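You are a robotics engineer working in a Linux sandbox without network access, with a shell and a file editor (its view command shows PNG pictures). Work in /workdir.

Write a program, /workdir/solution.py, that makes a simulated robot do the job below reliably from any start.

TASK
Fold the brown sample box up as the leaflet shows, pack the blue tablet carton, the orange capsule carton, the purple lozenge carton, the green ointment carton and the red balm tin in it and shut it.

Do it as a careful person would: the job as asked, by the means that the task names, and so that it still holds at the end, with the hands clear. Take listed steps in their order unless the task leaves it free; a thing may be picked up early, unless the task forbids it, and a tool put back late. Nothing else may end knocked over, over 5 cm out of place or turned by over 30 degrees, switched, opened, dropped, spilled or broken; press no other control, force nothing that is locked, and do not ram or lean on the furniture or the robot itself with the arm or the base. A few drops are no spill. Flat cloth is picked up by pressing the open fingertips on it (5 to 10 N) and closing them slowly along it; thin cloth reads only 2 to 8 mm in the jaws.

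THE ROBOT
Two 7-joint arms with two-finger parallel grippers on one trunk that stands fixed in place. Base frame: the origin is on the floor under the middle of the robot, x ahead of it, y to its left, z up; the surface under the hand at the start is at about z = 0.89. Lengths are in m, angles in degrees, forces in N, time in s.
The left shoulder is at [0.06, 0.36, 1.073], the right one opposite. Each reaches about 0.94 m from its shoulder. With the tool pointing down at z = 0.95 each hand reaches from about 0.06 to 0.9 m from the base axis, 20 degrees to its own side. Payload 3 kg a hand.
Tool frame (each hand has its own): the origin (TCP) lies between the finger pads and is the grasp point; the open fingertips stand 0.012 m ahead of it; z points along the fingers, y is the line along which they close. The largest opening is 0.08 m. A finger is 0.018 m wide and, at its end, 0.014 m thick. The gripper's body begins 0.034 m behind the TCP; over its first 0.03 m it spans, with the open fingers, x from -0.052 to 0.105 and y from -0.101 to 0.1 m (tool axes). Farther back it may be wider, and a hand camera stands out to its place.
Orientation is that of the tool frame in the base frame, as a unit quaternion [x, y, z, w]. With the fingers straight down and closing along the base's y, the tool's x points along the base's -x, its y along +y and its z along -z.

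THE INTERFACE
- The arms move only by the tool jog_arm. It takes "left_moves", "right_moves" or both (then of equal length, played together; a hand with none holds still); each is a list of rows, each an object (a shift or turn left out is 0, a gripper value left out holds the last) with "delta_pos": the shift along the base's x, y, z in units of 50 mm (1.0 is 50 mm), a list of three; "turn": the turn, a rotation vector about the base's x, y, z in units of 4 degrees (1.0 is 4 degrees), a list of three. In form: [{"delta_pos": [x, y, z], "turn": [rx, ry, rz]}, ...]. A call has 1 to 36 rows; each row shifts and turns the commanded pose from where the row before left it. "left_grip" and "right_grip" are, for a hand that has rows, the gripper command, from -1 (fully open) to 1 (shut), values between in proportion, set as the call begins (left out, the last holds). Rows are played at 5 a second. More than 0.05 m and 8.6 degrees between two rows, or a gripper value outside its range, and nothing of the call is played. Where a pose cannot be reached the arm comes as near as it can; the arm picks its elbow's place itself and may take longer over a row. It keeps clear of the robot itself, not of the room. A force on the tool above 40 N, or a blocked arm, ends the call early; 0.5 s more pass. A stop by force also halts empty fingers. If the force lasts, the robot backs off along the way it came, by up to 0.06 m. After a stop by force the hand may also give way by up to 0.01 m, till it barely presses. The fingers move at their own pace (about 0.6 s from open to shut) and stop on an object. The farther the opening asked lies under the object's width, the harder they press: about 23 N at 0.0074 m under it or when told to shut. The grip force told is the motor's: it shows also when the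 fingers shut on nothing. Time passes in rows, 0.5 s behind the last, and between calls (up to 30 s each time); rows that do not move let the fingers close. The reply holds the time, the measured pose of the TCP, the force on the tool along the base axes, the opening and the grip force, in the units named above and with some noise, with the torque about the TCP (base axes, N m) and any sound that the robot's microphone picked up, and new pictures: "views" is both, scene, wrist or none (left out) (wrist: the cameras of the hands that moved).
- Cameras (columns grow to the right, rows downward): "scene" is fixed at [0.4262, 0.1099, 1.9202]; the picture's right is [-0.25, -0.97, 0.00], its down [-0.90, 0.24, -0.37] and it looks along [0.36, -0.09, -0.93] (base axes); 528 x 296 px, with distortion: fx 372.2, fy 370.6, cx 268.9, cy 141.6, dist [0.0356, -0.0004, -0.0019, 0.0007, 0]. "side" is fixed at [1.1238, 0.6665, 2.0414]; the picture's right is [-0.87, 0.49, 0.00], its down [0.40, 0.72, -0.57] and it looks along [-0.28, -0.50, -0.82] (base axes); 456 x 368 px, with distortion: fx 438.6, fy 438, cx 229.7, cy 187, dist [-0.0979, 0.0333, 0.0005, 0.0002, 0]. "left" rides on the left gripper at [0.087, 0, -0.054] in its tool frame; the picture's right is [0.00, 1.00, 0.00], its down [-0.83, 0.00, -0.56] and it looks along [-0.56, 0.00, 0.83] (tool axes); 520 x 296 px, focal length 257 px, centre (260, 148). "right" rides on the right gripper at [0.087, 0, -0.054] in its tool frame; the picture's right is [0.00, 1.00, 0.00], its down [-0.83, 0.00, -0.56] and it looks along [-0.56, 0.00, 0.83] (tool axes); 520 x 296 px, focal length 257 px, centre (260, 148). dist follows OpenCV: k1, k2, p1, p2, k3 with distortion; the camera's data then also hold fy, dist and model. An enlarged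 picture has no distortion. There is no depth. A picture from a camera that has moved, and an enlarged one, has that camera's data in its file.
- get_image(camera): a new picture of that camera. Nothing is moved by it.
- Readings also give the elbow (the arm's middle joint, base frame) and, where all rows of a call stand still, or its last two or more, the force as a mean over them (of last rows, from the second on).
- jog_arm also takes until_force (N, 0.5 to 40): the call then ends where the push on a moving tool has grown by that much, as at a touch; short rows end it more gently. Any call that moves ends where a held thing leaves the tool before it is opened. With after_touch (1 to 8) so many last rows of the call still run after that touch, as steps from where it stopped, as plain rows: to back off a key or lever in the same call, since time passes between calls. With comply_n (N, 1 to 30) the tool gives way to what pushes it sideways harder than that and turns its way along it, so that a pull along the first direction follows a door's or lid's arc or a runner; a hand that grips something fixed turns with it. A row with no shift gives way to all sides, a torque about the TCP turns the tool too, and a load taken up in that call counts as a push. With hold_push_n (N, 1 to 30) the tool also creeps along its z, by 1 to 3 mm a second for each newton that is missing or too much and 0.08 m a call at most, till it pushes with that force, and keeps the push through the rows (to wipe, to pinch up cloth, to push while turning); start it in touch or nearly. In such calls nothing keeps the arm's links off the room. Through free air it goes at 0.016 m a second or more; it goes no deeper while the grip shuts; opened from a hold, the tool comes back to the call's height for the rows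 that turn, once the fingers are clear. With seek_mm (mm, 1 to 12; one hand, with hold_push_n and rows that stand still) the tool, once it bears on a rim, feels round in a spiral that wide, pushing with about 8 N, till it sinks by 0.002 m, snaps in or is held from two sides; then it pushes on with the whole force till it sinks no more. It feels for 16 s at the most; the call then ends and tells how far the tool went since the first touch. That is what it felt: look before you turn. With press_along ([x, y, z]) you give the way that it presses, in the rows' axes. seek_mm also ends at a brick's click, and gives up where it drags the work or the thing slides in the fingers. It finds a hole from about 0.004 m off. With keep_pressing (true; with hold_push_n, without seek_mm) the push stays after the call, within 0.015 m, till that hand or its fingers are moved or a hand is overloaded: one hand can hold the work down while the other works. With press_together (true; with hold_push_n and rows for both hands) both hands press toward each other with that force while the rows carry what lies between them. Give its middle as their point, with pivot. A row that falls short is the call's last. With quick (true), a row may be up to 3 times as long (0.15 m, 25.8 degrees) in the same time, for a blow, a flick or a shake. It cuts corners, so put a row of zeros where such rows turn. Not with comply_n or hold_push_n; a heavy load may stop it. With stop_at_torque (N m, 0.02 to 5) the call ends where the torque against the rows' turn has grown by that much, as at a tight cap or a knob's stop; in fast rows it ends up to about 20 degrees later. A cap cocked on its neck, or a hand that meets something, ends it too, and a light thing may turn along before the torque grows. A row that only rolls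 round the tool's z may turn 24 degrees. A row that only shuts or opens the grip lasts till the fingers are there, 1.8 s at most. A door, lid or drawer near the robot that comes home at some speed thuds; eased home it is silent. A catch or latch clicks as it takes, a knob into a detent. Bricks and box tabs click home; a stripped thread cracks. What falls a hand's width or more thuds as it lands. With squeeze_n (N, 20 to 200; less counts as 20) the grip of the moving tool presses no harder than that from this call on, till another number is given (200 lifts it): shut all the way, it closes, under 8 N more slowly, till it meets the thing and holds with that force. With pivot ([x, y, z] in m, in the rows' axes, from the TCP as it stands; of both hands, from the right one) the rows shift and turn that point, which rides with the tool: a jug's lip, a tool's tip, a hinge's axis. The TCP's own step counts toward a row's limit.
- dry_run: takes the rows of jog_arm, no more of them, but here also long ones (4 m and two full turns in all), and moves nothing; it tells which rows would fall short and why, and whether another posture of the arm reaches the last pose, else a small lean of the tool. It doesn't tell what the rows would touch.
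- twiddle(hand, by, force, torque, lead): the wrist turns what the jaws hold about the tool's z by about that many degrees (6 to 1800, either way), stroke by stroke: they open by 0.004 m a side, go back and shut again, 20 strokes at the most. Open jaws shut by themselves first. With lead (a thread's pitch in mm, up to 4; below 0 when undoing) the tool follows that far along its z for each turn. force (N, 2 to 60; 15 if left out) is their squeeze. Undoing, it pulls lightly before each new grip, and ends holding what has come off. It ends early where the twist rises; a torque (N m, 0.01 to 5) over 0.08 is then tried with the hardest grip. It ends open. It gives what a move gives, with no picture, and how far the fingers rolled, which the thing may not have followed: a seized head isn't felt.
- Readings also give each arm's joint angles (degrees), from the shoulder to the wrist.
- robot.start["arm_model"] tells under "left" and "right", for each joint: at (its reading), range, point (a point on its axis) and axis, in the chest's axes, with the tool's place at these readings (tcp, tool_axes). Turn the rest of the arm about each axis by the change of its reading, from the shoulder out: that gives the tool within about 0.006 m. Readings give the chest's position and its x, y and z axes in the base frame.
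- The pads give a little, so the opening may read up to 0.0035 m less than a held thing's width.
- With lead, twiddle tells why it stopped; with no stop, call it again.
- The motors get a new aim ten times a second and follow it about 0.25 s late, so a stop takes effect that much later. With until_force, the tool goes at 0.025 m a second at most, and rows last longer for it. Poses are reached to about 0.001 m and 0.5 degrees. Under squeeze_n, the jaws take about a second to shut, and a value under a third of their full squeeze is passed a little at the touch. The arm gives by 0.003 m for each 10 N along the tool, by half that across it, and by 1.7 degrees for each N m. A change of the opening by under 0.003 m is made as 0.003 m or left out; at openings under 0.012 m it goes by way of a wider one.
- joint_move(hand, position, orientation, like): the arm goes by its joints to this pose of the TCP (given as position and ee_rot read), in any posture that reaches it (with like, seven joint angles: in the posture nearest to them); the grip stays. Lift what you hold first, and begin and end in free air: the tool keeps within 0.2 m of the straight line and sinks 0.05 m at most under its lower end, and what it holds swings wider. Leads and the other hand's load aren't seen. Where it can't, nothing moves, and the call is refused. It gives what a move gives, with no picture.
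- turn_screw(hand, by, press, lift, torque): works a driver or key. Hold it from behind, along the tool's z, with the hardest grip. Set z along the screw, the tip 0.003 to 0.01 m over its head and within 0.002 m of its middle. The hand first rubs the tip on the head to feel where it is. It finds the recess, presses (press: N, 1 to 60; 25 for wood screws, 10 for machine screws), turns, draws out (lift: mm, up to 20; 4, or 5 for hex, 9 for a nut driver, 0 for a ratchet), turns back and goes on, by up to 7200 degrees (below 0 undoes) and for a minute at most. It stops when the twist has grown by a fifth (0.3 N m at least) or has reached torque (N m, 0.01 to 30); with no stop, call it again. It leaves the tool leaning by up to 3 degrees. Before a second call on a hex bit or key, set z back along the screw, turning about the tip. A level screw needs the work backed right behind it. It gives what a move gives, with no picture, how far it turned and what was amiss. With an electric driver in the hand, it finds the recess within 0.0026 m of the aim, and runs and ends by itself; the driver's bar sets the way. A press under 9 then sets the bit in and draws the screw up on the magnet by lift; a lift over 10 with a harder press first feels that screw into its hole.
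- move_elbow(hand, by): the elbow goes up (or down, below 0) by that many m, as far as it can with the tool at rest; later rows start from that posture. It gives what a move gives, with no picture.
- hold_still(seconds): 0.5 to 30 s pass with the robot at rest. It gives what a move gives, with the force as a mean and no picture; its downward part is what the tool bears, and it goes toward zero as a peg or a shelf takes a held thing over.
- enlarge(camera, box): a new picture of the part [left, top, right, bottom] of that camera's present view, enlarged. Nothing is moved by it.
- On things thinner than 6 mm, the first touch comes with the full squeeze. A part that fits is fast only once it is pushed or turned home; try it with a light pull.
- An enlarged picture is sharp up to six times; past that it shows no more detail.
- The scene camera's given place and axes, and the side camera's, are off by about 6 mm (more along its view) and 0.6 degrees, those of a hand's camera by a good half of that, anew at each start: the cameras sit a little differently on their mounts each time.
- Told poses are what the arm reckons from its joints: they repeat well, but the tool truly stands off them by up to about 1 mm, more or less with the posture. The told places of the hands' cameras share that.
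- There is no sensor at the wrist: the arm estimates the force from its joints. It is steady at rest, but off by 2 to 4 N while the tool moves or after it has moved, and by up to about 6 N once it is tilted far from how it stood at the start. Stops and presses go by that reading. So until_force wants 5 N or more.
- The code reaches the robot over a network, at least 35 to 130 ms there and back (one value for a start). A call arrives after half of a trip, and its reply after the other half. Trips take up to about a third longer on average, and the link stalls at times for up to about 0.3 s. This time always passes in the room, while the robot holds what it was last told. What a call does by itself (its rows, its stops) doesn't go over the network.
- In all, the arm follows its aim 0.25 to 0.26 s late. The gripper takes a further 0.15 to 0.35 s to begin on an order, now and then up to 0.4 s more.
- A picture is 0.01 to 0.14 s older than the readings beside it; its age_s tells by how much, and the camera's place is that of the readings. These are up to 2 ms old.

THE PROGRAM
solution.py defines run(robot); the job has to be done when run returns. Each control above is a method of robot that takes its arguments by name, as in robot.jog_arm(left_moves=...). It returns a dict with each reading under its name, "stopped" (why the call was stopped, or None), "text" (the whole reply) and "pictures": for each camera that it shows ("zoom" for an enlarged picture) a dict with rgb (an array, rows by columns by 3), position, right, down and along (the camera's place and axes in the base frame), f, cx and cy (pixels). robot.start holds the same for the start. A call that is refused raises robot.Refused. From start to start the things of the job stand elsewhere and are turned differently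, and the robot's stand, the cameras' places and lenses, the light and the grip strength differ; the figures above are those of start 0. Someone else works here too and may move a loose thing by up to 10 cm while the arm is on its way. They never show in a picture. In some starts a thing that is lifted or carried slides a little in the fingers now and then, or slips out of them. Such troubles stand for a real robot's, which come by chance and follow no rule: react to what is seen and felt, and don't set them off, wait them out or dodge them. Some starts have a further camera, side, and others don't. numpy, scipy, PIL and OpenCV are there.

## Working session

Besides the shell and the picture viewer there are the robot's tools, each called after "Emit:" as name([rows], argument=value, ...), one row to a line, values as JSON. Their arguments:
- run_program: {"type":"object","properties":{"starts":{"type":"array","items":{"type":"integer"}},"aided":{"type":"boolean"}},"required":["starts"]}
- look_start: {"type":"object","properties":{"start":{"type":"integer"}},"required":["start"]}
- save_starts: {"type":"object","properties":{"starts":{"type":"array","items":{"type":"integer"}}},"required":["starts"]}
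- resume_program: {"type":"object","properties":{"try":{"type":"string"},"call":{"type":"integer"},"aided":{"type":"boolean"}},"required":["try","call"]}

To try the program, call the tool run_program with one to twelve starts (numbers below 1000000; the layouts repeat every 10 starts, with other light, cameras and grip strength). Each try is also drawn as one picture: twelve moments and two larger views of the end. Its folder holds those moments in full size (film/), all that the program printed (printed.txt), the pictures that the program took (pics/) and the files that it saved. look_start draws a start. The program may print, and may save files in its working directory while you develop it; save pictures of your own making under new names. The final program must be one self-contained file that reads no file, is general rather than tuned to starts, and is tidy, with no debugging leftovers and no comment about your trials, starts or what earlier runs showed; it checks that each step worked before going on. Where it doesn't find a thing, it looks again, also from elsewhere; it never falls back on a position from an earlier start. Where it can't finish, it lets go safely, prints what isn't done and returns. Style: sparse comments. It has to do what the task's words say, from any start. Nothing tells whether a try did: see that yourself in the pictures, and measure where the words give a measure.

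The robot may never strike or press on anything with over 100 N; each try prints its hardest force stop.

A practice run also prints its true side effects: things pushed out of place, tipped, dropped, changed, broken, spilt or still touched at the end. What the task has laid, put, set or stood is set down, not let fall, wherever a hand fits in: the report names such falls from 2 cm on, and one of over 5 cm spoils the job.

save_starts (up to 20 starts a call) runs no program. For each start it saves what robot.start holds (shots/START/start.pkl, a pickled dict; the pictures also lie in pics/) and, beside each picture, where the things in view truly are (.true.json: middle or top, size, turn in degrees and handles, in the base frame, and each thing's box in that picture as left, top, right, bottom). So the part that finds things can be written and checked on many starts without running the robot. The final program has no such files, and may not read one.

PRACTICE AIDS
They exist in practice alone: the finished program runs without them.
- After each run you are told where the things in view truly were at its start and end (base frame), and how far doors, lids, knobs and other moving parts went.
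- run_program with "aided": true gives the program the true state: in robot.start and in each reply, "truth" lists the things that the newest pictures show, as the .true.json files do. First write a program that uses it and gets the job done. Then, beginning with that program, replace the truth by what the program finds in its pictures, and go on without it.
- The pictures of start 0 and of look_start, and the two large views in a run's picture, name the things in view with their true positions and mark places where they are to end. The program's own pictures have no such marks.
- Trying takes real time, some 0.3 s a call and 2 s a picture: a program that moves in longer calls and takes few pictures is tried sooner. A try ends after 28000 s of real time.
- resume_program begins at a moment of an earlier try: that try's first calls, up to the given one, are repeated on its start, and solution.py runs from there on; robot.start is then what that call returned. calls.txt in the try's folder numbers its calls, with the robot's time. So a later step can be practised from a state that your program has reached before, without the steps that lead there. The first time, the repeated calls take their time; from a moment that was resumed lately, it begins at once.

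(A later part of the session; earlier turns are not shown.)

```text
truly, parts that move: brown sample box left front ear turns from 90 (shut) to 0 (open) degrees: -0 at the start, -0 to -0 on the way, -0 at the end; brown sample box inner wall turns from 90 (shut) to 0 (open) degrees: -0 at the start, -0 to -0 on the way, -0 at the end; brown sample box wall top turns from 90 (shut) to 0 (open) degrees: -0 at the start, -0 to -0 on the way, -0 at the end; brown sample box left side turns from 90 (shut) to 0 (open) degrees: 0 at the start, 0 to 0 on the way, 0 at the end; brown sample box front wall turns from 90 (shut) to 0 (open) degrees: -0 at the start, -0 to -0 on the way, -0 at the end; brown sample box left back ear turns from 90 (shut) to 0 (open) degrees: 0 at the start, 0 to 0 on the way, 0 at the end; brown sample box right front ear turns from 90 (shut) to 0 (open) degrees: -0 at the start, -0 to -0 on the way, -0 at the end; brown sample box lid flap turns from 90 (shut) to 0 (open) degrees: 0 at the start, 0 to 0 on the way, 0 at the end
BOX [ 0.689  -0.0203] 11.5 tilt 0

start 13: the program ran to its end; ended at 13 s after 14 calls; force stops 0; side effects: none; picture: runs/038_start13/film.png
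truly, at the start (base frame, m): brown sample box middle [0.645, -0.008, 0.891], turned -19.0 degrees; blue tablet carton middle [0.614, -0.298, 0.903], turned -106.0 degrees; brown sample box inside top [0.646, -0.006, 0.893], turned -19.0 degrees; orange capsule carton middle [0.686, -0.318, 0.903], turned -106.0 degrees; purple lozenge carton middle [0.925, 0.255, 0.903], turned -158.0 degrees; green ointment carton middle [0.957, 0.176, 0.904], turned -158.0 degrees; red balm tin middle [0.759, -0.338, 0.903], turned -106.0 degrees; brown sample box left lid wing middle [0.603, 0.211, 0.891], turned to 0.0 degrees (shut 90.0, open 0.0); brown sample box lid flap middle [0.735, 0.256, 0.891], turned to 0.0 degrees (shut 90.0, open 0.0); brown sample box lid middle [0.706, 0.173, 0.891], turned to -0.0 degrees (shut 90.0, open 0.0); brown sample box left back ear middle [0.563, 0.123, 0.891], turned to 0.0 degrees (shut 90.0, open 0.0); brown sample box back wall middle [0.677, 0.085, 0.891], turned to -0.0 degrees (shut 90.0, open 0.0); brown sample box right lid wing middle [0.811, 0.14, 0.891], turned to 0.0 degrees (shut 90.0, open 0.0); brown sample box inner wall middle [0.597, -0.151, 0.891], turned to -0.0 degrees (shut 90.0, open 0.0); brown sample box left side middle [0.531, 0.031, 0.891], turned to 0.0 degrees (shut 90.0, open 0.0); brown sample box wall top middle [0.605, -0.126, 0.891], turned to -0.0 degrees (shut 90.0, open 0.0)
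truly, at the end (base frame, m): brown sample box middle [0.645, -0.008, 0.891], turned -19.0 degrees; blue tablet carton middle [0.614, -0.298, 0.903], turned -106.0 degrees; brown sample box inside top [0.646, -0.006, 0.893], turned -19.0 degrees; orange capsule carton middle [0.686, -0.318, 0.903], turned -106.0 degrees; purple lozenge carton middle [0.925, 0.255, 0.903], turned -158.0 degrees; green ointment carton middle [0.957, 0.176, 0.904], turned -158.0 degrees; red balm tin middle [0.759, -0.338, 0.903], turned -106.0 degrees; brown sample box inner wall middle [0.597, -0.151, 0.891], turned to -0.0 degrees (shut 90.0, open 0.0); brown sample box wall top middle [0.605, -0.126, 0.891], turned to -0.0 degrees (shut 90.0, open 0.0); brown sample box lid flap middle [0.735, 0.256, 0.891], turned to 0.0 degrees (shut 90.0, open 0.0); brown sample box right front ear middle [0.727, -0.141, 0.891], turned to -0.0 degrees (shut 90.0, open 0.0); brown sample box left lid wing middle [0.603, 0.211, 0.891], turned to 0.0 degrees (shut 90.0, open 0.0); brown sample box front wall middle [0.614, -0.1, 0.891], turned to -0.0 degrees (shut 90.0, open 0.0); steel sample tray middle [0.686, -0.318, 0.896], turned -106.0 degrees; brown sample box lid middle [0.706, 0.173, 0.891], turned to -0.0 degrees (shut 90.0, open 0.0); brown sample box right side middle [0.759, -0.046, 0.891], turned to 0.0 degrees (shut 90.0, open 0.0)
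truly, parts that move: brown sample box left lid wing turns from 90 (shut) to 0 (open) degrees: 0 at the start, 0 to 0 on the way, 0 at the end; brown sample box lid flap turns from 90 (shut) to 0 (open) degrees: 0 at the start, 0 to 0 on the way, 0 at the end; brown sample box lid turns from 90 (shut) to 0 (open) degrees: -0 at the start, -0 to -0 on the way, -0 at the end; brown sample box left back ear turns from 90 (shut) to 0 (open) degrees: 0 at the start, 0 to 0 on the way, 0 at the end; brown sample box back wall turns from 90 (shut) to 0 (open) degrees: -0 at the start, -0 to -0 on the way, -0 at the end; brown sample box right lid wing turns from 90 (shut) to 0 (open) degrees: 0 at the start, 0 to 0 on the way, 0 at the end; brown sample box inner wall turns from 90 (shut) to 0 (open) degrees: -0 at the start, -0 to -0 on the way, -0 at the end; brown sample box left side turns from 90 (shut) to 0 (open) degrees: 0 at the start, 0 to 0 on the way, 0 at the end
BOX [ 0.645  -0.0076] -18.6 tilt 0

start 14: the program ran to its end; ended at 13 s after 14 calls; force stops 0; side effects: none; picture: runs/038_start14/film.png
truly, at the start (base frame, m): brown sample box middle [0.714, -0.026, 0.891], turned 11.0 degrees; blue tablet carton middle [0.614, -0.344, 0.903], turned -86.0 degrees; brown sample box inside top [0.714, -0.025, 0.893], turned 11.0 degrees; orange capsule carton middle [0.689, -0.34, 0.903], turned -86.0 degrees; purple lozenge carton middle [0.937, 0.291, 0.903], turned -156.0 degrees; green ointment carton middle [0.971, 0.213, 0.904], turned -156.0 degrees; red balm tin middle [0.764, -0.335, 0.903], turned -86.0 degrees; steel sample tray middle [0.689, -0.34, 0.896], turned -86.0 degrees; brown sample box left lid wing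 middle [0.57, 0.143, 0.891], turned to 0.0 degrees (shut 90.0, open 0.0); brown sample box left back ear middle [0.578, 0.047, 0.891], turned to 0.0 degrees (shut 90.0, open 0.0); brown sample box left front ear middle [0.614, -0.147, 0.891], turned to -0.0 degrees (shut 90.0, open 0.0); brown sample box inner wall middle [0.742, -0.175, 0.891], turned to -0.0 degrees (shut 90.0, open 0.0); brown sample box wall top middle [0.737, -0.149, 0.891], turned to -0.0 degrees (shut 90.0, open 0.0); brown sample box lid middle [0.679, 0.161, 0.891], turned to -0.0 degrees (shut 90.0, open 0.0); brown sample box front wall middle [0.732, -0.122, 0.891], turned to -0.0 degrees (shut 90.0, open 0.0); brown sample box left side middle [0.596, -0.049, 0.891], turned to 0.0 degrees (shut 90.0, open 0.0)
truly, at the end (base frame, m): brown sample box middle [0.714, -0.026, 0.891], turned 11.0 degrees; blue tablet carton middle [0.614, -0.344, 0.903], turned -86.0 degrees; brown sample box inside top [0.714, -0.025, 0.893], turned 11.0 degrees; orange capsule carton middle [0.689, -0.34, 0.903], turned -86.0 degrees; purple lozenge carton middle [0.937, 0.291, 0.903], turned -156.0 degrees; green ointment carton middle [0.971, 0.213, 0.904], turned -156.0 degrees; red balm tin middle [0.764, -0.335, 0.903], turned -86.0 degrees; brown sample box inner wall middle [0.742, -0.175, 0.891], turned to -0.0 degrees (shut 90.0, open 0.0); brown sample box lid flap middle [0.662, 0.247, 0.891], turned to 0.0 degrees (shut 90.0, open 0.0); brown sample box wall top middle [0.737, -0.149, 0.891], turned to -0.0 degrees (shut 90.0, open 0.0); brown sample box front wall middle [0.732, -0.122, 0.891], turned to -0.0 degrees (shut 90.0, open 0.0); steel sample tray middle [0.689, -0.34, 0.896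], turned -86.0 degrees; brown sample box left front ear middle [0.614, -0.147, 0.891], turned to -0.0 degrees (shut 90.0, open 0.0); brown sample box right lid wing middle [0.786, 0.184, 0.891], turned to 0.0 degrees (shut 90.0, open 0.0); brown sample box lid middle [0.679, 0.161, 0.891], turned to -0.0 degrees (shut 90.0, open 0.0); brown sample box right front ear middle [0.85, -0.102, 0.891], turned to -0.0 degrees (shut 90.0, open 0.0)
truly, parts that move: brown sample box left lid wing turns from 90 (shut) to 0 (open) degrees: 0 at the start, 0 to 0 on the way, 0 at the end; brown sample box left back ear turns from 90 (shut) to 0 (open) degrees: 0 at the start, 0 to 0 on the way, 0 at the end; brown sample box left front ear turns from 90 (shut) to 0 (open) degrees: -0 at the start, -0 to -0 on the way, -0 at the end; brown sample box inner wall turns from 90 (shut) to 0 (open) degrees: -0 at the start, -0 to -0 on the way, -0 at the end; brown sample box wall top turns from 90 (shut) to 0 (open) degrees: -0 at the start, -0 to -0 on the way, -0 at the end; brown sample box lid turns from 90 (shut) to 0 (open) degrees: -0 at the start, -0 to -0 on the way, -0 at the end; brown sample box front wall turns from 90 (shut) to 0 (open) degrees: -0 at the start, -0 to -0 on the way, -0 at the end; brown sample box left side turns from 90 (shut) to 0 (open) degrees: 0 at the start, 0 to 0 on the way, 0 at the end
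BOX [ 0.7141 -0.0261] 10.5 tilt 0

start 15: the program ran to its end; ended at 14 s after 14 calls; force stops 0; side effects: none; picture: runs/038_start15/film.png
truly, at the start (base frame, m): brown sample box middle [0.671, -0.022, 0.891], turned 12.0 degrees; blue tablet carton middle [0.62, -0.293, 0.903], turned -108.0 degrees; brown sample box inside top [0.67, -0.02, 0.893], turned 12.0 degrees; orange capsule carton middle [0.691, -0.316, 0.903], turned -108.0 degrees; purple lozenge carton middle [0.917, 0.295, 0.903], turned -171.0 degrees; green ointment carton middle [0.929, 0.211, 0.904], turned -171.0 degrees; red balm tin middle [0.763, -0.339, 0.903], turned -108.0 degrees; brown sample box lid middle [0.633, 0.165, 0.891], turned to -0.0 degrees (shut 90.0, open 0.0); brown sample box right lid wing middle [0.74, 0.19, 0.891], turned to 0.0 degrees (shut 90.0, open 0.0); brown sample box lid flap middle [0.615, 0.251, 0.891], turned to 0.0 degrees (shut 90.0, open 0.0); brown sample box back wall middle [0.651, 0.074, 0.891], turned to -0.0 degrees (shut 90.0, open 0.0); brown sample box right back ear middle [0.769, 0.098, 0.891], turned to 0.0 degrees (shut 90.0, open 0.0); brown sample box left lid wing middle [0.524, 0.146, 0.891], turned to 0.0 degrees (shut 90.0, open 0.0); brown sample box left front ear middle [0.573, -0.144, 0.891], turned to -0.0 degrees (shut 90.0, open 0.0); brown sample box left back ear middle [0.534, 0.049, 0.891], turned to 0.0 degrees (shut 90.0, open 0.0); brown sample box right side middle [0.788, 0.002, 0.891], turned to 0.0 degrees (shut 90.0, open 0.0)
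truly, at the end (base frame, m): brown sample box middle [0.671, -0.022, 0.891], turned 12.0 degrees; blue tablet carton middle [0.62, -0.293, 0.903], turned -108.0 degrees; brown sample box inside top [0.67, -0.02, 0.893], turned 12.0 degrees; orange capsule carton middle [0.691, -0.316, 0.903], turned -108.0 degrees; purple lozenge carton middle [0.917, 0.295, 0.903], turned -171.0 degrees; green ointment carton middle [0.929, 0.211, 0.904], turned -171.0 degrees; red balm tin middle [0.763, -0.339, 0.903], turned -108.0 degrees; brown sample box inner wall middle [0.701, -0.17, 0.891], turned to -0.0 degrees (shut 90.0, open 0.0); brown sample box lid flap middle [0.615, 0.251, 0.891], turned to 0.0 degrees (shut 90.0, open 0.0); brown sample box wall top middle [0.696, -0.144, 0.891], turned to -0.0 degrees (shut 90.0, open 0.0); steel sample tray middle [0.691, -0.316, 0.896], turned -108.0 degrees; brown sample box front wall middle [0.69, -0.118, 0.891], turned to -0.0 degrees (shut 90.0, open 0.0); brown sample box left front ear middle [0.573, -0.144, 0.891], turned to -0.0 degrees (shut 90.0, open 0.0); brown sample box right lid wing middle [0.74, 0.19, 0.891], turned to 0.0 degrees (shut 90.0, open 0.0); brown sample box lid middle [0.633, 0.165, 0.891], turned to -0.0 degrees (shut 90.0, open 0.0); brown sample box right front ear middle [0.808, -0.096, 0.891], turned to -0.0 degrees (shut 90.0, open 0.0)
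truly, parts that move: brown sample box lid turns from 90 (shut) to 0 (open) degrees: -0 at the start, -0 to -0 on the way, -0 at the end; brown sample box right lid wing turns from 90 (shut) to 0 (open) degrees: 0 at the start, 0 to 0 on the way, 0 at the end; brown sample box lid flap turns from 90 (shut) to 0 (open) degrees: 0 at the start, 0 to 0 on the way, 0 at the end; brown sample box back wall turns from 90 (shut) to 0 (open) degrees: -0 at the start, -0 to -0 on the way, -0 at the end; brown sample box right back ear turns from 90 (shut) to 0 (open) degrees: 0 at the start, 0 to 0 on the way, 0 at the end; brown sample box left lid wing turns from 90 (shut) to 0 (open) degrees: 0 at the start, 0 to 0 on the way, 0 at the end; brown sample box left front ear turns from 90 (shut) to 0 (open) degrees: -0 at the start, -0 to -0 on the way, -0 at the end; brown sample box left back ear turns from 90 (shut) to 0 (open) degrees: 0 at the start, 0 to 0 on the way, 0 at the end
BOX [ 0.671  -0.0216] 11.5 tilt 0

start 16: the program ran to its end; ended at 13 s after 14 calls; force stops 0; side effects: none; picture: runs/038_start16/film.png
truly, at the start (base frame, m): brown sample box middle [0.678, 0.004, 0.891], turned 18.0 degrees; blue tablet carton middle [0.608, -0.305, 0.903], turned -108.0 degrees; brown sample box inside top [0.678, 0.006, 0.893], turned 18.0 degrees; orange capsule carton middle [0.679, -0.329, 0.903], turned -108.0 degrees; purple lozenge carton middle [0.937, 0.244, 0.903], turned 171.0 degrees; green ointment carton middle [0.924, 0.16, 0.904], turned 171.0 degrees; red balm tin middle [0.75, -0.353, 0.903], turned -108.0 degrees; steel sample tray middle [0.679, -0.329, 0.896], turned -108.0 degrees; brown sample box left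 front ear middle [0.594, -0.127, 0.891], turned to -0.0 degrees (shut 90.0, open 0.0); brown sample box inner wall middle [0.724, -0.14, 0.891], turned to -0.0 degrees (shut 90.0, open 0.0); brown sample box wall top middle [0.716, -0.115, 0.891], turned to -0.0 degrees (shut 90.0, open 0.0); brown sample box lid flap middle [0.595, 0.27, 0.891], turned to 0.0 degrees (shut 90.0, open 0.0); brown sample box left side middle [0.564, -0.032, 0.891], turned to 0.0 degrees (shut 90.0, open 0.0); brown sample box front wall middle [0.708, -0.089, 0.891], turned to -0.0 degrees (shut 90.0, open 0.0); brown sample box lid middle [0.621, 0.186, 0.891], turned to -0.0 degrees (shut 90.0, open 0.0); brown sample box left lid wing middle [0.515, 0.155, 0.891], turned to 0.0 degrees (shut 90.0, open 0.0)
truly, at the end (base frame, m): brown sample box middle [0.678, 0.004, 0.891], turned 18.0 degrees; blue tablet carton middle [0.608, -0.305, 0.903], turned -108.0 degrees; brown sample box inside top [0.678, 0.006, 0.893], turned 18.0 degrees; orange capsule carton middle [0.679, -0.329, 0.903], turned -108.0 degrees; purple lozenge carton middle [0.937, 0.244, 0.903], turned 171.0 degrees; green ointment carton middle [0.924, 0.16, 0.904], turned 171.0 degrees; red balm tin middle [0.75, -0.353, 0.903], turned -108.0 degrees; brown sample box inner wall middle [0.724, -0.14, 0.891], turned to -0.0 degrees (shut 90.0, open 0.0); brown sample box wall top middle [0.716, -0.115, 0.891], turned to -0.0 degrees (shut 90.0, open 0.0); brown sample box lid flap middle [0.595, 0.27, 0.891], turned to 0.0 degrees (shut 90.0, open 0.0); brown sample box left front ear middle [0.594, -0.127, 0.891], turned to -0.0 degrees (shut 90.0, open 0.0); brown sample box front wall middle [0.708,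 -0.089, 0.891], turned to -0.0 degrees (shut 90.0, open 0.0); brown sample box right lid wing middle [0.725, 0.222, 0.891], turned to 0.0 degrees (shut 90.0, open 0.0); steel sample tray middle [0.679, -0.329, 0.896], turned -108.0 degrees; brown sample box lid middle [0.621, 0.186, 0.891], turned to -0.0 degrees (shut 90.0, open 0.0); brown sample box left side middle [0.564, -0.032, 0.891], turned to 0.0 degrees (shut 90.0, open 0.0)
truly, parts that move: brown sample box left front ear turns from 90 (shut) to 0 (open) degrees: -0 at the start, -0 to -0 on the way, -0 at the end; brown sample box inner wall turns from 90 (shut) to 0 (open) degrees: -0 at the start, -0 to -0 on the way, -0 at the end; brown sample box wall top turns from 90 (shut) to 0 (open) degrees: -0 at the start, -0 to -0 on the way, -0 at the end; brown sample box lid flap turns from 90 (shut) to 0 (open) degrees: 0 at the start, 0 to 0 on the way, 0 at the end; brown sample box left side turns from 90 (shut) to 0 (open) degrees: 0 at the start, 0 to 0 on the way, 0 at the end; brown sample box front wall turns from 90 (shut) to 0 (open) degrees: -0 at the start, -0 to -0 on the way, -0 at the end; brown sample box lid turns from 90 (shut) to 0 (open) degrees: -0 at the start, -0 to -0 on the way, -0 at the end; brown sample box left lid wing turns from 90 (shut) to 0 (open) degrees: 0 at the start, 0 to 0 on the way, 0 at the end
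BOX [0.6781 0.0043] 17.8 tilt 0

start 17: the program ran to its end; ended at 12 s after 14 calls; force stops 0; side effects: none; picture: runs/038_start17/film.png
truly, at the start (base frame, m): brown sample box middle [0.67, -0.039, 0.891], turned -13.0 degrees; blue tablet carton middle [0.643, -0.346, 0.903], turned -79.0 degrees; brown sample box inside top [0.671, -0.038, 0.893], turned -13.0 degrees; orange capsule carton middle [0.716, -0.332, 0.903], turned -79.0 degrees; purple lozenge carton middle [0.979, 0.236, 0.903], turned 159.0 degrees; green ointment carton middle [0.948, 0.157, 0.904], turned 159.0 degrees; red balm tin middle [0.79, -0.318, 0.903], turned -79.0 degrees; brown sample box left lid wing middle [0.608, 0.174, 0.891], turned to 0.0 degrees (shut 90.0, open 0.0); brown sample box left back ear middle [0.576, 0.083, 0.891], turned to 0.0 degrees (shut 90.0, open 0.0); brown sample box lid middle [0.714, 0.146, 0.891], turned to -0.0 degrees (shut 90.0, open 0.0); brown sample box lid flap middle [0.735, 0.231, 0.891], turned to 0.0 degrees (shut 90.0, open 0.0); brown sample box back wall middle [0.693, 0.056, 0.891], turned to -0.0 degrees (shut 90.0, open 0.0); brown sample box left side middle [0.554, -0.012, 0.891], turned to 0.0 degrees (shut 90.0, open 0.0); brown sample box left front ear middle [0.531, -0.109, 0.891], turned to -0.0 degrees (shut 90.0, open 0.0); brown sample box inner wall middle [0.636, -0.186, 0.891], turned to -0.0 degrees (shut 90.0, open 0.0); brown sample box right lid wing middle [0.822, 0.123, 0.891], turned to 0.0 degrees (shut 90.0, open 0.0)
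truly, at the end (base frame, m): brown sample box middle [0.67, -0.039, 0.891], turned -13.0 degrees; blue tablet carton middle [0.643, -0.346, 0.903], turned -79.0 degrees; brown sample box inside top [0.671, -0.038, 0.893], turned -13.0 degrees; orange capsule carton middle [0.716, -0.332, 0.903], turned -79.0 degrees; purple lozenge carton middle [0.979, 0.236, 0.903], turned 159.0 degrees; green ointment carton middle [0.948, 0.157, 0.904], turned 159.0 degrees; red balm tin middle [0.79, -0.318, 0.903], turned -79.0 degrees; brown sample box inner wall middle [0.636, -0.186, 0.891], turned to -0.0 degrees (shut 90.0, open 0.0); brown sample box wall top middle [0.642, -0.161, 0.891], turned to -0.0 degrees (shut 90.0, open 0.0); brown sample box lid flap middle [0.735, 0.231, 0.891], turned to 0.0 degrees (shut 90.0, open 0.0); steel sample tray middle [0.716, -0.332, 0.896], turned -79.0 degrees; brown sample box front wall middle [0.648, -0.135, 0.891], turned to -0.0 degrees (shut 90.0, open 0.0); brown sample box right front ear middle [0.764, -0.164, 0.891], turned to -0.0 degrees (shut 90.0, open 0.0); brown sample box left lid wing middle [0.608, 0.174, 0.891], turned to 0.0 degrees (shut 90.0, open 0.0); brown sample box lid middle [0.714, 0.146, 0.891], turned to -0.0 degrees (shut 90.0, open 0.0); brown sample box left front ear middle [0.531, -0.109, 0.891], turned to -0.0 degrees (shut 90.0, open 0.0)
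truly, parts that move: brown sample box left lid wing turns from 90 (shut) to 0 (open) degrees: 0 at the start, 0 to 0 on the way, 0 at the end; brown sample box left back ear turns from 90 (shut) to 0 (open) degrees: 0 at the start, 0 to 0 on the way, 0 at the end; brown sample box lid turns from 90 (shut) to 0 (open) degrees: -0 at the start, -0 to -0 on the way, -0 at the end; brown sample box lid flap turns from 90 (shut) to 0 (open) degrees: 0 at the start, 0 to 0 on the way, 0 at the end; brown sample box back wall turns from 90 (shut) to 0 (open) degrees: -0 at the start, -0 to -0 on the way, -0 at the end; brown sample box left side turns from 90 (shut) to 0 (open) degrees: 0 at the start, 0 to 0 on the way, 0 at the end; brown sample box left front ear turns from 90 (shut) to 0 (open) degrees: -0 at the start, -0 to -0 on the way, -0 at the end; brown sample box inner wall turns from 90 (shut) to 0 (open) degrees: -0 at the start, -0 to -0 on the way, -0 at the end
BOX [ 0.67   -0.0394] -13.3 tilt 0

start 18: the program ran to its end; ended at 23 s after 31 calls; force stops 0; side effects: none; picture: runs/038_start18/film.png
truly, at the start (base frame, m): brown sample box middle [0.654, -0.016, 0.891], turned 1.0 degrees; blue tablet carton middle [0.626, -0.308, 0.903], turned -94.0 degrees; brown sample box inside top [0.654, -0.014, 0.893], turned 1.0 degrees; orange capsule carton middle [0.701, -0.312, 0.903], turned -94.0 degrees; purple lozenge carton middle [0.971, 0.203, 0.903], turned 171.0 degrees; green ointment carton middle [0.957, 0.119, 0.904], turned 171.0 degrees; red balm tin middle [0.776, -0.317, 0.903], turned -94.0 degrees; steel sample tray middle [0.701, -0.312, 0.896], turned -94.0 degrees; brown sample box inner wall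 middle [0.657, -0.167, 0.891], turned to -0.0 degrees (shut 90.0, open 0.0); brown sample box wall top middle [0.657, -0.14, 0.891], turned to -0.0 degrees (shut 90.0, open 0.0); brown sample box front wall middle [0.656, -0.113, 0.891], turned to -0.0 degrees (shut 90.0, open 0.0); brown sample box left front ear middle [0.536, -0.119, 0.891], turned to -0.0 degrees (shut 90.0, open 0.0); brown sample box lid middle [0.649, 0.174, 0.891], turned to -0.0 degrees (shut 90.0, open 0.0); brown sample box lid flap middle [0.647, 0.262, 0.891], turned to 0.0 degrees (shut 90.0, open 0.0); brown sample box left lid wing middle [0.539, 0.175, 0.891], turned to 0.0 degrees (shut 90.0, open 0.0); brown sample box back wall middle [0.651, 0.082, 0.891], turned to -0.0 degrees (shut 90.0, open 0.0)
truly, at the end (base frame, m): brown sample box middle [0.654, -0.016, 0.891], turned 1.0 degrees; blue tablet carton middle [0.626, -0.308, 0.903], turned -94.0 degrees; brown sample box inside top [0.654, -0.014, 0.893], turned 1.0 degrees; orange capsule carton middle [0.701, -0.312, 0.903], turned -94.0 degrees; purple lozenge carton middle [0.971, 0.203, 0.903], turned 171.0 degrees; green ointment carton middle [0.957, 0.119, 0.904], turned 171.0 degrees; red balm tin middle [0.776, -0.317, 0.903], turned -94.0 degrees; brown sample box front wall middle [0.656, -0.113, 0.891], turned to -0.0 degrees (shut 90.0, open 0.0); brown sample box wall top middle [0.657, -0.14, 0.891], turned to -0.0 degrees (shut 90.0, open 0.0); brown sample box inner wall middle [0.657, -0.167, 0.891], turned to -0.0 degrees (shut 90.0, open 0.0); brown sample box left side middle [0.534, -0.019, 0.891], turned to 0.0 degrees (shut 90.0, open 0.0); brown sample box right side middle [0.774, -0.013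, 0.891], turned to 0.0 degrees (shut 90.0, open 0.0); brown sample box back wall middle [0.651, 0.082, 0.891], turned to -0.0 degrees (shut 90.0, open 0.0); brown sample box left front ear middle [0.536, -0.119, 0.891], turned to -0.0 degrees (shut 90.0, open 0.0); brown sample box right front ear middle [0.776, -0.113, 0.891], turned to -0.0 degrees (shut 90.0, open 0.0); brown sample box left back ear middle [0.531, 0.078, 0.891], turned to 0.0 degrees (shut 90.0, open 0.0)
truly, parts that move: brown sample box inner wall turns from 90 (shut) to 0 (open) degrees: -0 at the start, -0 to -0 on the way, -0 at the end; brown sample box wall top turns from 90 (shut) to 0 (open) degrees: -0 at the start, -0 to -0 on the way, -0 at the end; brown sample box front wall turns from 90 (shut) to 0 (open) degrees: -0 at the start, -0 to -0 on the way, -0 at the end; brown sample box left front ear turns from 90 (shut) to 0 (open) degrees: -0 at the start, -0 to -0 on the way, -0 at the end; brown sample box lid turns from 90 (shut) to 0 (open) degrees: -0 at the start, -0 to -0 on the way, -0 at the end; brown sample box lid flap turns from 90 (shut) to 0 (open) degrees: 0 at the start, 0 to 0 on the way, 0 at the end; brown sample box left lid wing turns from 90 (shut) to 0 (open) degrees: 0 at the start, 0 to 0 on the way, 0 at the end; brown sample box back wall turns from 90 (shut) to 0 (open) degrees: -0 at the start, -0 to -0 on the way, -0 at the end
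BOX [ 0.654 -0.016] 1.4 tilt 0

start 19: the program ran to its end; ended at 14 s after 14 calls; force stops 0; side effects: none; picture: runs/038_start19/film.png
truly, at the start (base frame, m): brown sample box middle [0.676, 0.005, 0.891], turned 7.0 degrees; blue tablet carton middle [0.674, -0.302, 0.903], turned -89.0 degrees; brown sample box inside top [0.676, 0.007, 0.893], turned 7.0 degrees; orange capsule carton middle [0.749, -0.3, 0.903], turned -89.0 degrees; purple lozenge carton middle [0.95, 0.219, 0.903], turned -179.0 degrees; green ointment carton middle [0.951, 0.134, 0.904], turned -179.0 degrees; red balm tin middle [0.824, -0.299, 0.903], turned -89.0 degrees; brown sample box left lid wing middle [0.544, 0.184, 0.891], turned to 0.0 degrees (shut 90.0, open 0.0); brown sample box left back ear middle [0.546, 0.087, 0.891], turned to 0.0 degrees (shut 90.0, open 0.0); brown sample box lid middle [0.654, 0.194, 0.891], turned to -0.0 degrees (shut 90.0, open 0.0); brown sample box back wall middle [0.665, 0.102, 0.891], turned to -0.0 degrees (shut 90.0, open 0.0); brown sample box left side middle [0.557, -0.009, 0.891], turned to 0.0 degrees (shut 90.0, open 0.0); brown sample box lid flap middle [0.643, 0.281, 0.891], turned to 0.0 degrees (shut 90.0, open 0.0); brown sample box right lid wing middle [0.762, 0.21, 0.891], turned to 0.0 degrees (shut 90.0, open 0.0); brown sample box right back ear middle [0.784, 0.116, 0.891], turned to 0.0 degrees (shut 90.0, open 0.0); brown sample box left front ear middle [0.569, -0.108, 0.891], turned to -0.0 degrees (shut 90.0, open 0.0)
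truly, at the end (base frame, m): brown sample box middle [0.676, 0.005, 0.891], turned 7.0 degrees; blue tablet carton middle [0.674, -0.302, 0.903], turned -89.0 degrees; brown sample box inside top [0.676, 0.007, 0.893], turned 7.0 degrees; orange capsule carton middle [0.749, -0.3, 0.903], turned -89.0 degrees; purple lozenge carton middle [0.95, 0.219, 0.903], turned -179.0 degrees; green ointment carton middle [0.951, 0.134, 0.904], turned -179.0 degrees; red balm tin middle [0.824, -0.299, 0.903], turned -89.0 degrees; brown sample box inner wall middle [0.694, -0.145, 0.891], turned to -0.0 degrees (shut 90.0, open 0.0); brown sample box lid flap middle [0.643, 0.281, 0.891], turned to 0.0 degrees (shut 90.0, open 0.0); brown sample box wall top middle [0.691, -0.119, 0.891], turned to -0.0 degrees (shut 90.0, open 0.0); brown sample box front wall middle [0.688, -0.092, 0.891], turned to -0.0 degrees (shut 90.0, open 0.0); steel sample tray middle [0.749, -0.3, 0.896], turned -89.0 degrees; brown sample box left front ear middle [0.569, -0.108, 0.891], turned to -0.0 degrees (shut 90.0, open 0.0); brown sample box lid middle [0.654, 0.194, 0.891], turned to -0.0 degrees (shut 90.0, open 0.0); brown sample box right lid wing middle [0.762, 0.21, 0.891], turned to 0.0 degrees (shut 90.0, open 0.0); brown sample box right front ear middle [0.807, -0.08, 0.891], turned to -0.0 degrees (shut 90.0, open 0.0)
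truly, parts that move: brown sample box left lid wing turns from 90 (shut) to 0 (open) degrees: 0 at the start, 0 to 0 on the way, 0 at the end; brown sample box left back ear turns from 90 (shut) to 0 (open) degrees: 0 at the start, 0 to 0 on the way, 0 at the end; brown sample box lid turns from 90 (shut) to 0 (open) degrees: -0 at the start, -0 to -0 on the way, -0 at the end; brown sample box back wall turns from 90 (shut) to 0 (open) degrees: -0 at the start, -0 to -0 on the way, -0 at the end; brown sample box left side turns from 90 (shut) to 0 (open) degrees: 0 at the start, 0 to 0 on the way, 0 at the end; brown sample box lid flap turns from 90 (shut) to 0 (open) degrees: 0 at the start, 0 to 0 on the way, 0 at the end; brown sample box right lid wing turns from 90 (shut) to 0 (open) degrees: 0 at the start, 0 to 0 on the way, 0 at the end; brown sample box right back ear turns from 90 (shut) to 0 (open) degrees: 0 at the start, 0 to 0 on the way, 0 at the end
BOX [0.676  0.0048] 7.1 tilt 0
```

```bash
cd /workdir; ls; ls src dev; cat src/10_rig.py
```

```text
dev
pics
runs
shots
solution.py
src
start0
view
dev:
50_fold_035.py
b.sh
e1.py
e2.py
e3.py
e4.py
e5.py
e6.py
e7.py
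e8.py
kin.py
lib.py
mk.sh
mont.py
pr.sh
r1.py
r2.py
reach.py
sheet.py

src:
10_rig.py
50_fold.py
60_pack.py
aid.py
"""Fold the sample box, pack the five samples and shut it.

Box frame (mm): origin on the table under the middle of the base, v toward the
lid, u along the lid's hinge (away from the robot), w up.
"""
import re

import cv2
import numpy as np
from scipy import ndimage, optimize
from scipy.spatial.transform import Rotation

TABLE = 0.89
HANDS = ('left', 'right')
SIDE = {'left': 1, 'right': -1}
U, V, W = np.eye(3)


class Trouble(Exception):
    pass


class Slipped(Trouble):
    pass


def sin(a):
    return np.sin(np.radians(a))


def cos(a):
    return np.cos(np.radians(a))


def unit(v):
    v = np.asarray(v, float)
    return v / np.linalg.norm(v)


def turn(axis, angle):
    return Rotation.from_rotvec(unit(axis) * np.radians(angle)).as_matrix()


def aim(z, x):
    """Tool axes with the fingers along z and the camera toward x."""
    z = unit(z)
    x = unit(x - z * (z @ x))
    return np.column_stack([x, np.cross(z, x), z])


def other(hand):
    return 'left' if hand == 'right' else 'right'


class Place:
    """A frame that lies on the table."""

    def __init__(self, x, y, yaw):
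        self.origin = np.array([x, y, TABLE])
        self.yaw = yaw
        self.axes = turn(W, yaw)

    def point(self, p):
        return self.origin + np.asarray(p, float) @ self.axes.T / 1000

    def local(self, p):
        return (np.asarray(p) - self.origin) @ self.axes * 1000

    def tip(self, p, R):
        """The tool pose that puts the middle of the fingertips at p."""
        return self.point(p - 12 * R[:, 2]), self.axes @ R


class Rig:
    """The two arms, moved along lists of poses."""

    def __init__(self, robot):
        self.robot = robot
        self.state = robot.start
        self.goal = {h: self.pose(h) for h in HANDS}

    def pose(self, hand):
        return (np.array(self.state[hand + '_position']),
                Rotation.from_quat(self.state[hand + '_ee_rot']).as_matrix())

    def force(self, hand):
        return np.array(self.state[hand + '_contact_force'])

    def opening(self, hand):
        return self.state[hand + '_opening'] * 1000

    def stretch(self, hand, pose):
        """How far the wrist is from the shoulder at that pose; 0.719 is the most."""
        p, R = pose
        start = self.robot.start
        arm = (p - 0.207 * R[:, 2] - start['chest position'] - start['arm_model'][hand]['point'][0]) @ R
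        return np.hypot(np.hypot(*arm[:2]) - 0.088, arm[2])

    def steps(self, hand, path, step, swing):
        p, R = self.goal[hand]
        poses = []
        for q, Q in path:
            spin = Rotation.from_matrix(Q @ R.T).as_rotvec()
            n = int(np.ceil(max(np.linalg.norm(q - p) * 1000 / step, np.degrees(np.linalg.norm(spin)) / swing, 1e-6)))
            poses += [(p + (q - p) * f, Rotation.from_rotvec(spin * f).as_matrix() @ R)
                      for f in np.arange(1, n + 1) / n]
            p, R = q, Q
        return poses

    def rows(self, hand, poses):
        return [{'delta_pos': ((q - p) / 0.05).tolist(),
                 'turn': (Rotation.from_matrix(Q @ R.T).as_rotvec(degrees=True) / 4).tolist()}
                for (p, R), (q, Q) in zip([self.goal[hand]] + poses, poses)]

    def go(self, paths, grips=None, step=40, swing=8, holding=False, **options):
        """Play the paths together. Openings and steps are in mm. Tells whether a touch ended it."""
        for h, gap in (grips or {}).items():
            options[h + '_grip'] = float(np.clip(1 - gap / 40, -1, 1))
        todo = {h: self.steps(h, path, step, swing) for h, path in paths.items()}
        while any(todo.values()):
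            count = min(36, max(map(len, todo.values())))
            part = {h: (poses + paths[h][-1:] * count)[:count] for h, poses in todo.items()}
            self.state = self.robot.jog_arm(**{h + '_moves': self.rows(h, p) for h, p in part.items()}, **options)
            stopped = self.state['stopped']
            if not stopped:
                self.goal.update({h: p[-1] for h, p in part.items()})
                todo = {h: poses[count:] for h, poses in todo.items()}
                continue
            self.goal = {h: self.pose(h) for h in HANDS}
            if 'as was asked' in stopped:
                return True
            if 'left the tool' not in stopped:
                raise Trouble(stopped)
            if holding:
                raise Slipped(stopped)
            row = re.search(r'row (\d+)', stopped)
            done = int(row.group(1)) - 1 if row else count - 1
            todo = {h: self.steps(h, poses[done:] or paths[h][-1:], step, swing) for h, poses in todo.items()}
        return False

    def move(self, hand, path, gap=None, **options):
        return self.go({hand: path}, None if gap is None else {hand: gap}, **options)

    def grip(self, hand, gap, force=200):
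        self.move(hand, [self.goal[hand]], gap, squeeze_n=force)
        return self.opening(hand)

    def wait(self, seconds):
        self.state = self.robot.hold_still(seconds=seconds)

    def sync(self, hand):
        self.goal[hand] = self.pose(hand)

    def shifted(self, hand, by):
        p, R = self.goal[hand]
        return p + np.asarray(by) / 1000, R

    def route(self, hand, pose, clear):
        """Up to the height `clear`, across, and down; the wrist turns the way that its joint allows."""
        def split(R):
            axis = np.cross(-W, R[:, 2])
            lean = axis / max(np.linalg.norm(axis), 1e-9) * np.arccos(np.clip(-R[2, 2], -1, 1))
            x = Rotation.from_rotvec(-lean).apply(R[:, 0])
            return lean, (np.degrees(np.arctan2(-SIDE[hand] * x[1], x[0])) - 65) % 360 + 65

        (p, R), (q, Q) = self.goal[hand], pose
        (lean0, twist0), (lean1, twist1) = split(R), split(Q)
        a = np.array([*p[:2], max(p[2], TABLE + clear / 1000)])
        b = np.array([*q[:2], max(q[2], TABLE + clear / 1000)])
        n = int(max(np.linalg.norm(b - a) / 0.038,
                    (abs(twist1 - twist0) + np.degrees(np.linalg.norm(lean1 - lean0))) / 7.8)) + 1
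        path = [(a, R)]
        for f in np.linspace(0, 1, n + 1)[1:]:
            twist = twist0 + (twist1 - twist0) * f
            upright = aim(-W, np.array([cos(twist), -SIDE[hand] * sin(twist), 0]))
            path.append((a + (b - a) * f, Rotation.from_rotvec(lean0 + (lean1 - lean0) * f).as_matrix() @ upright))
        return path + [pose]

    def travel(self, poses, grips=None, clear=100):
        self.go({h: self.route(h, pose, clear) for h, pose in poses.items()}, grips)
        for hand in poses:
            self.sync(hand)
```

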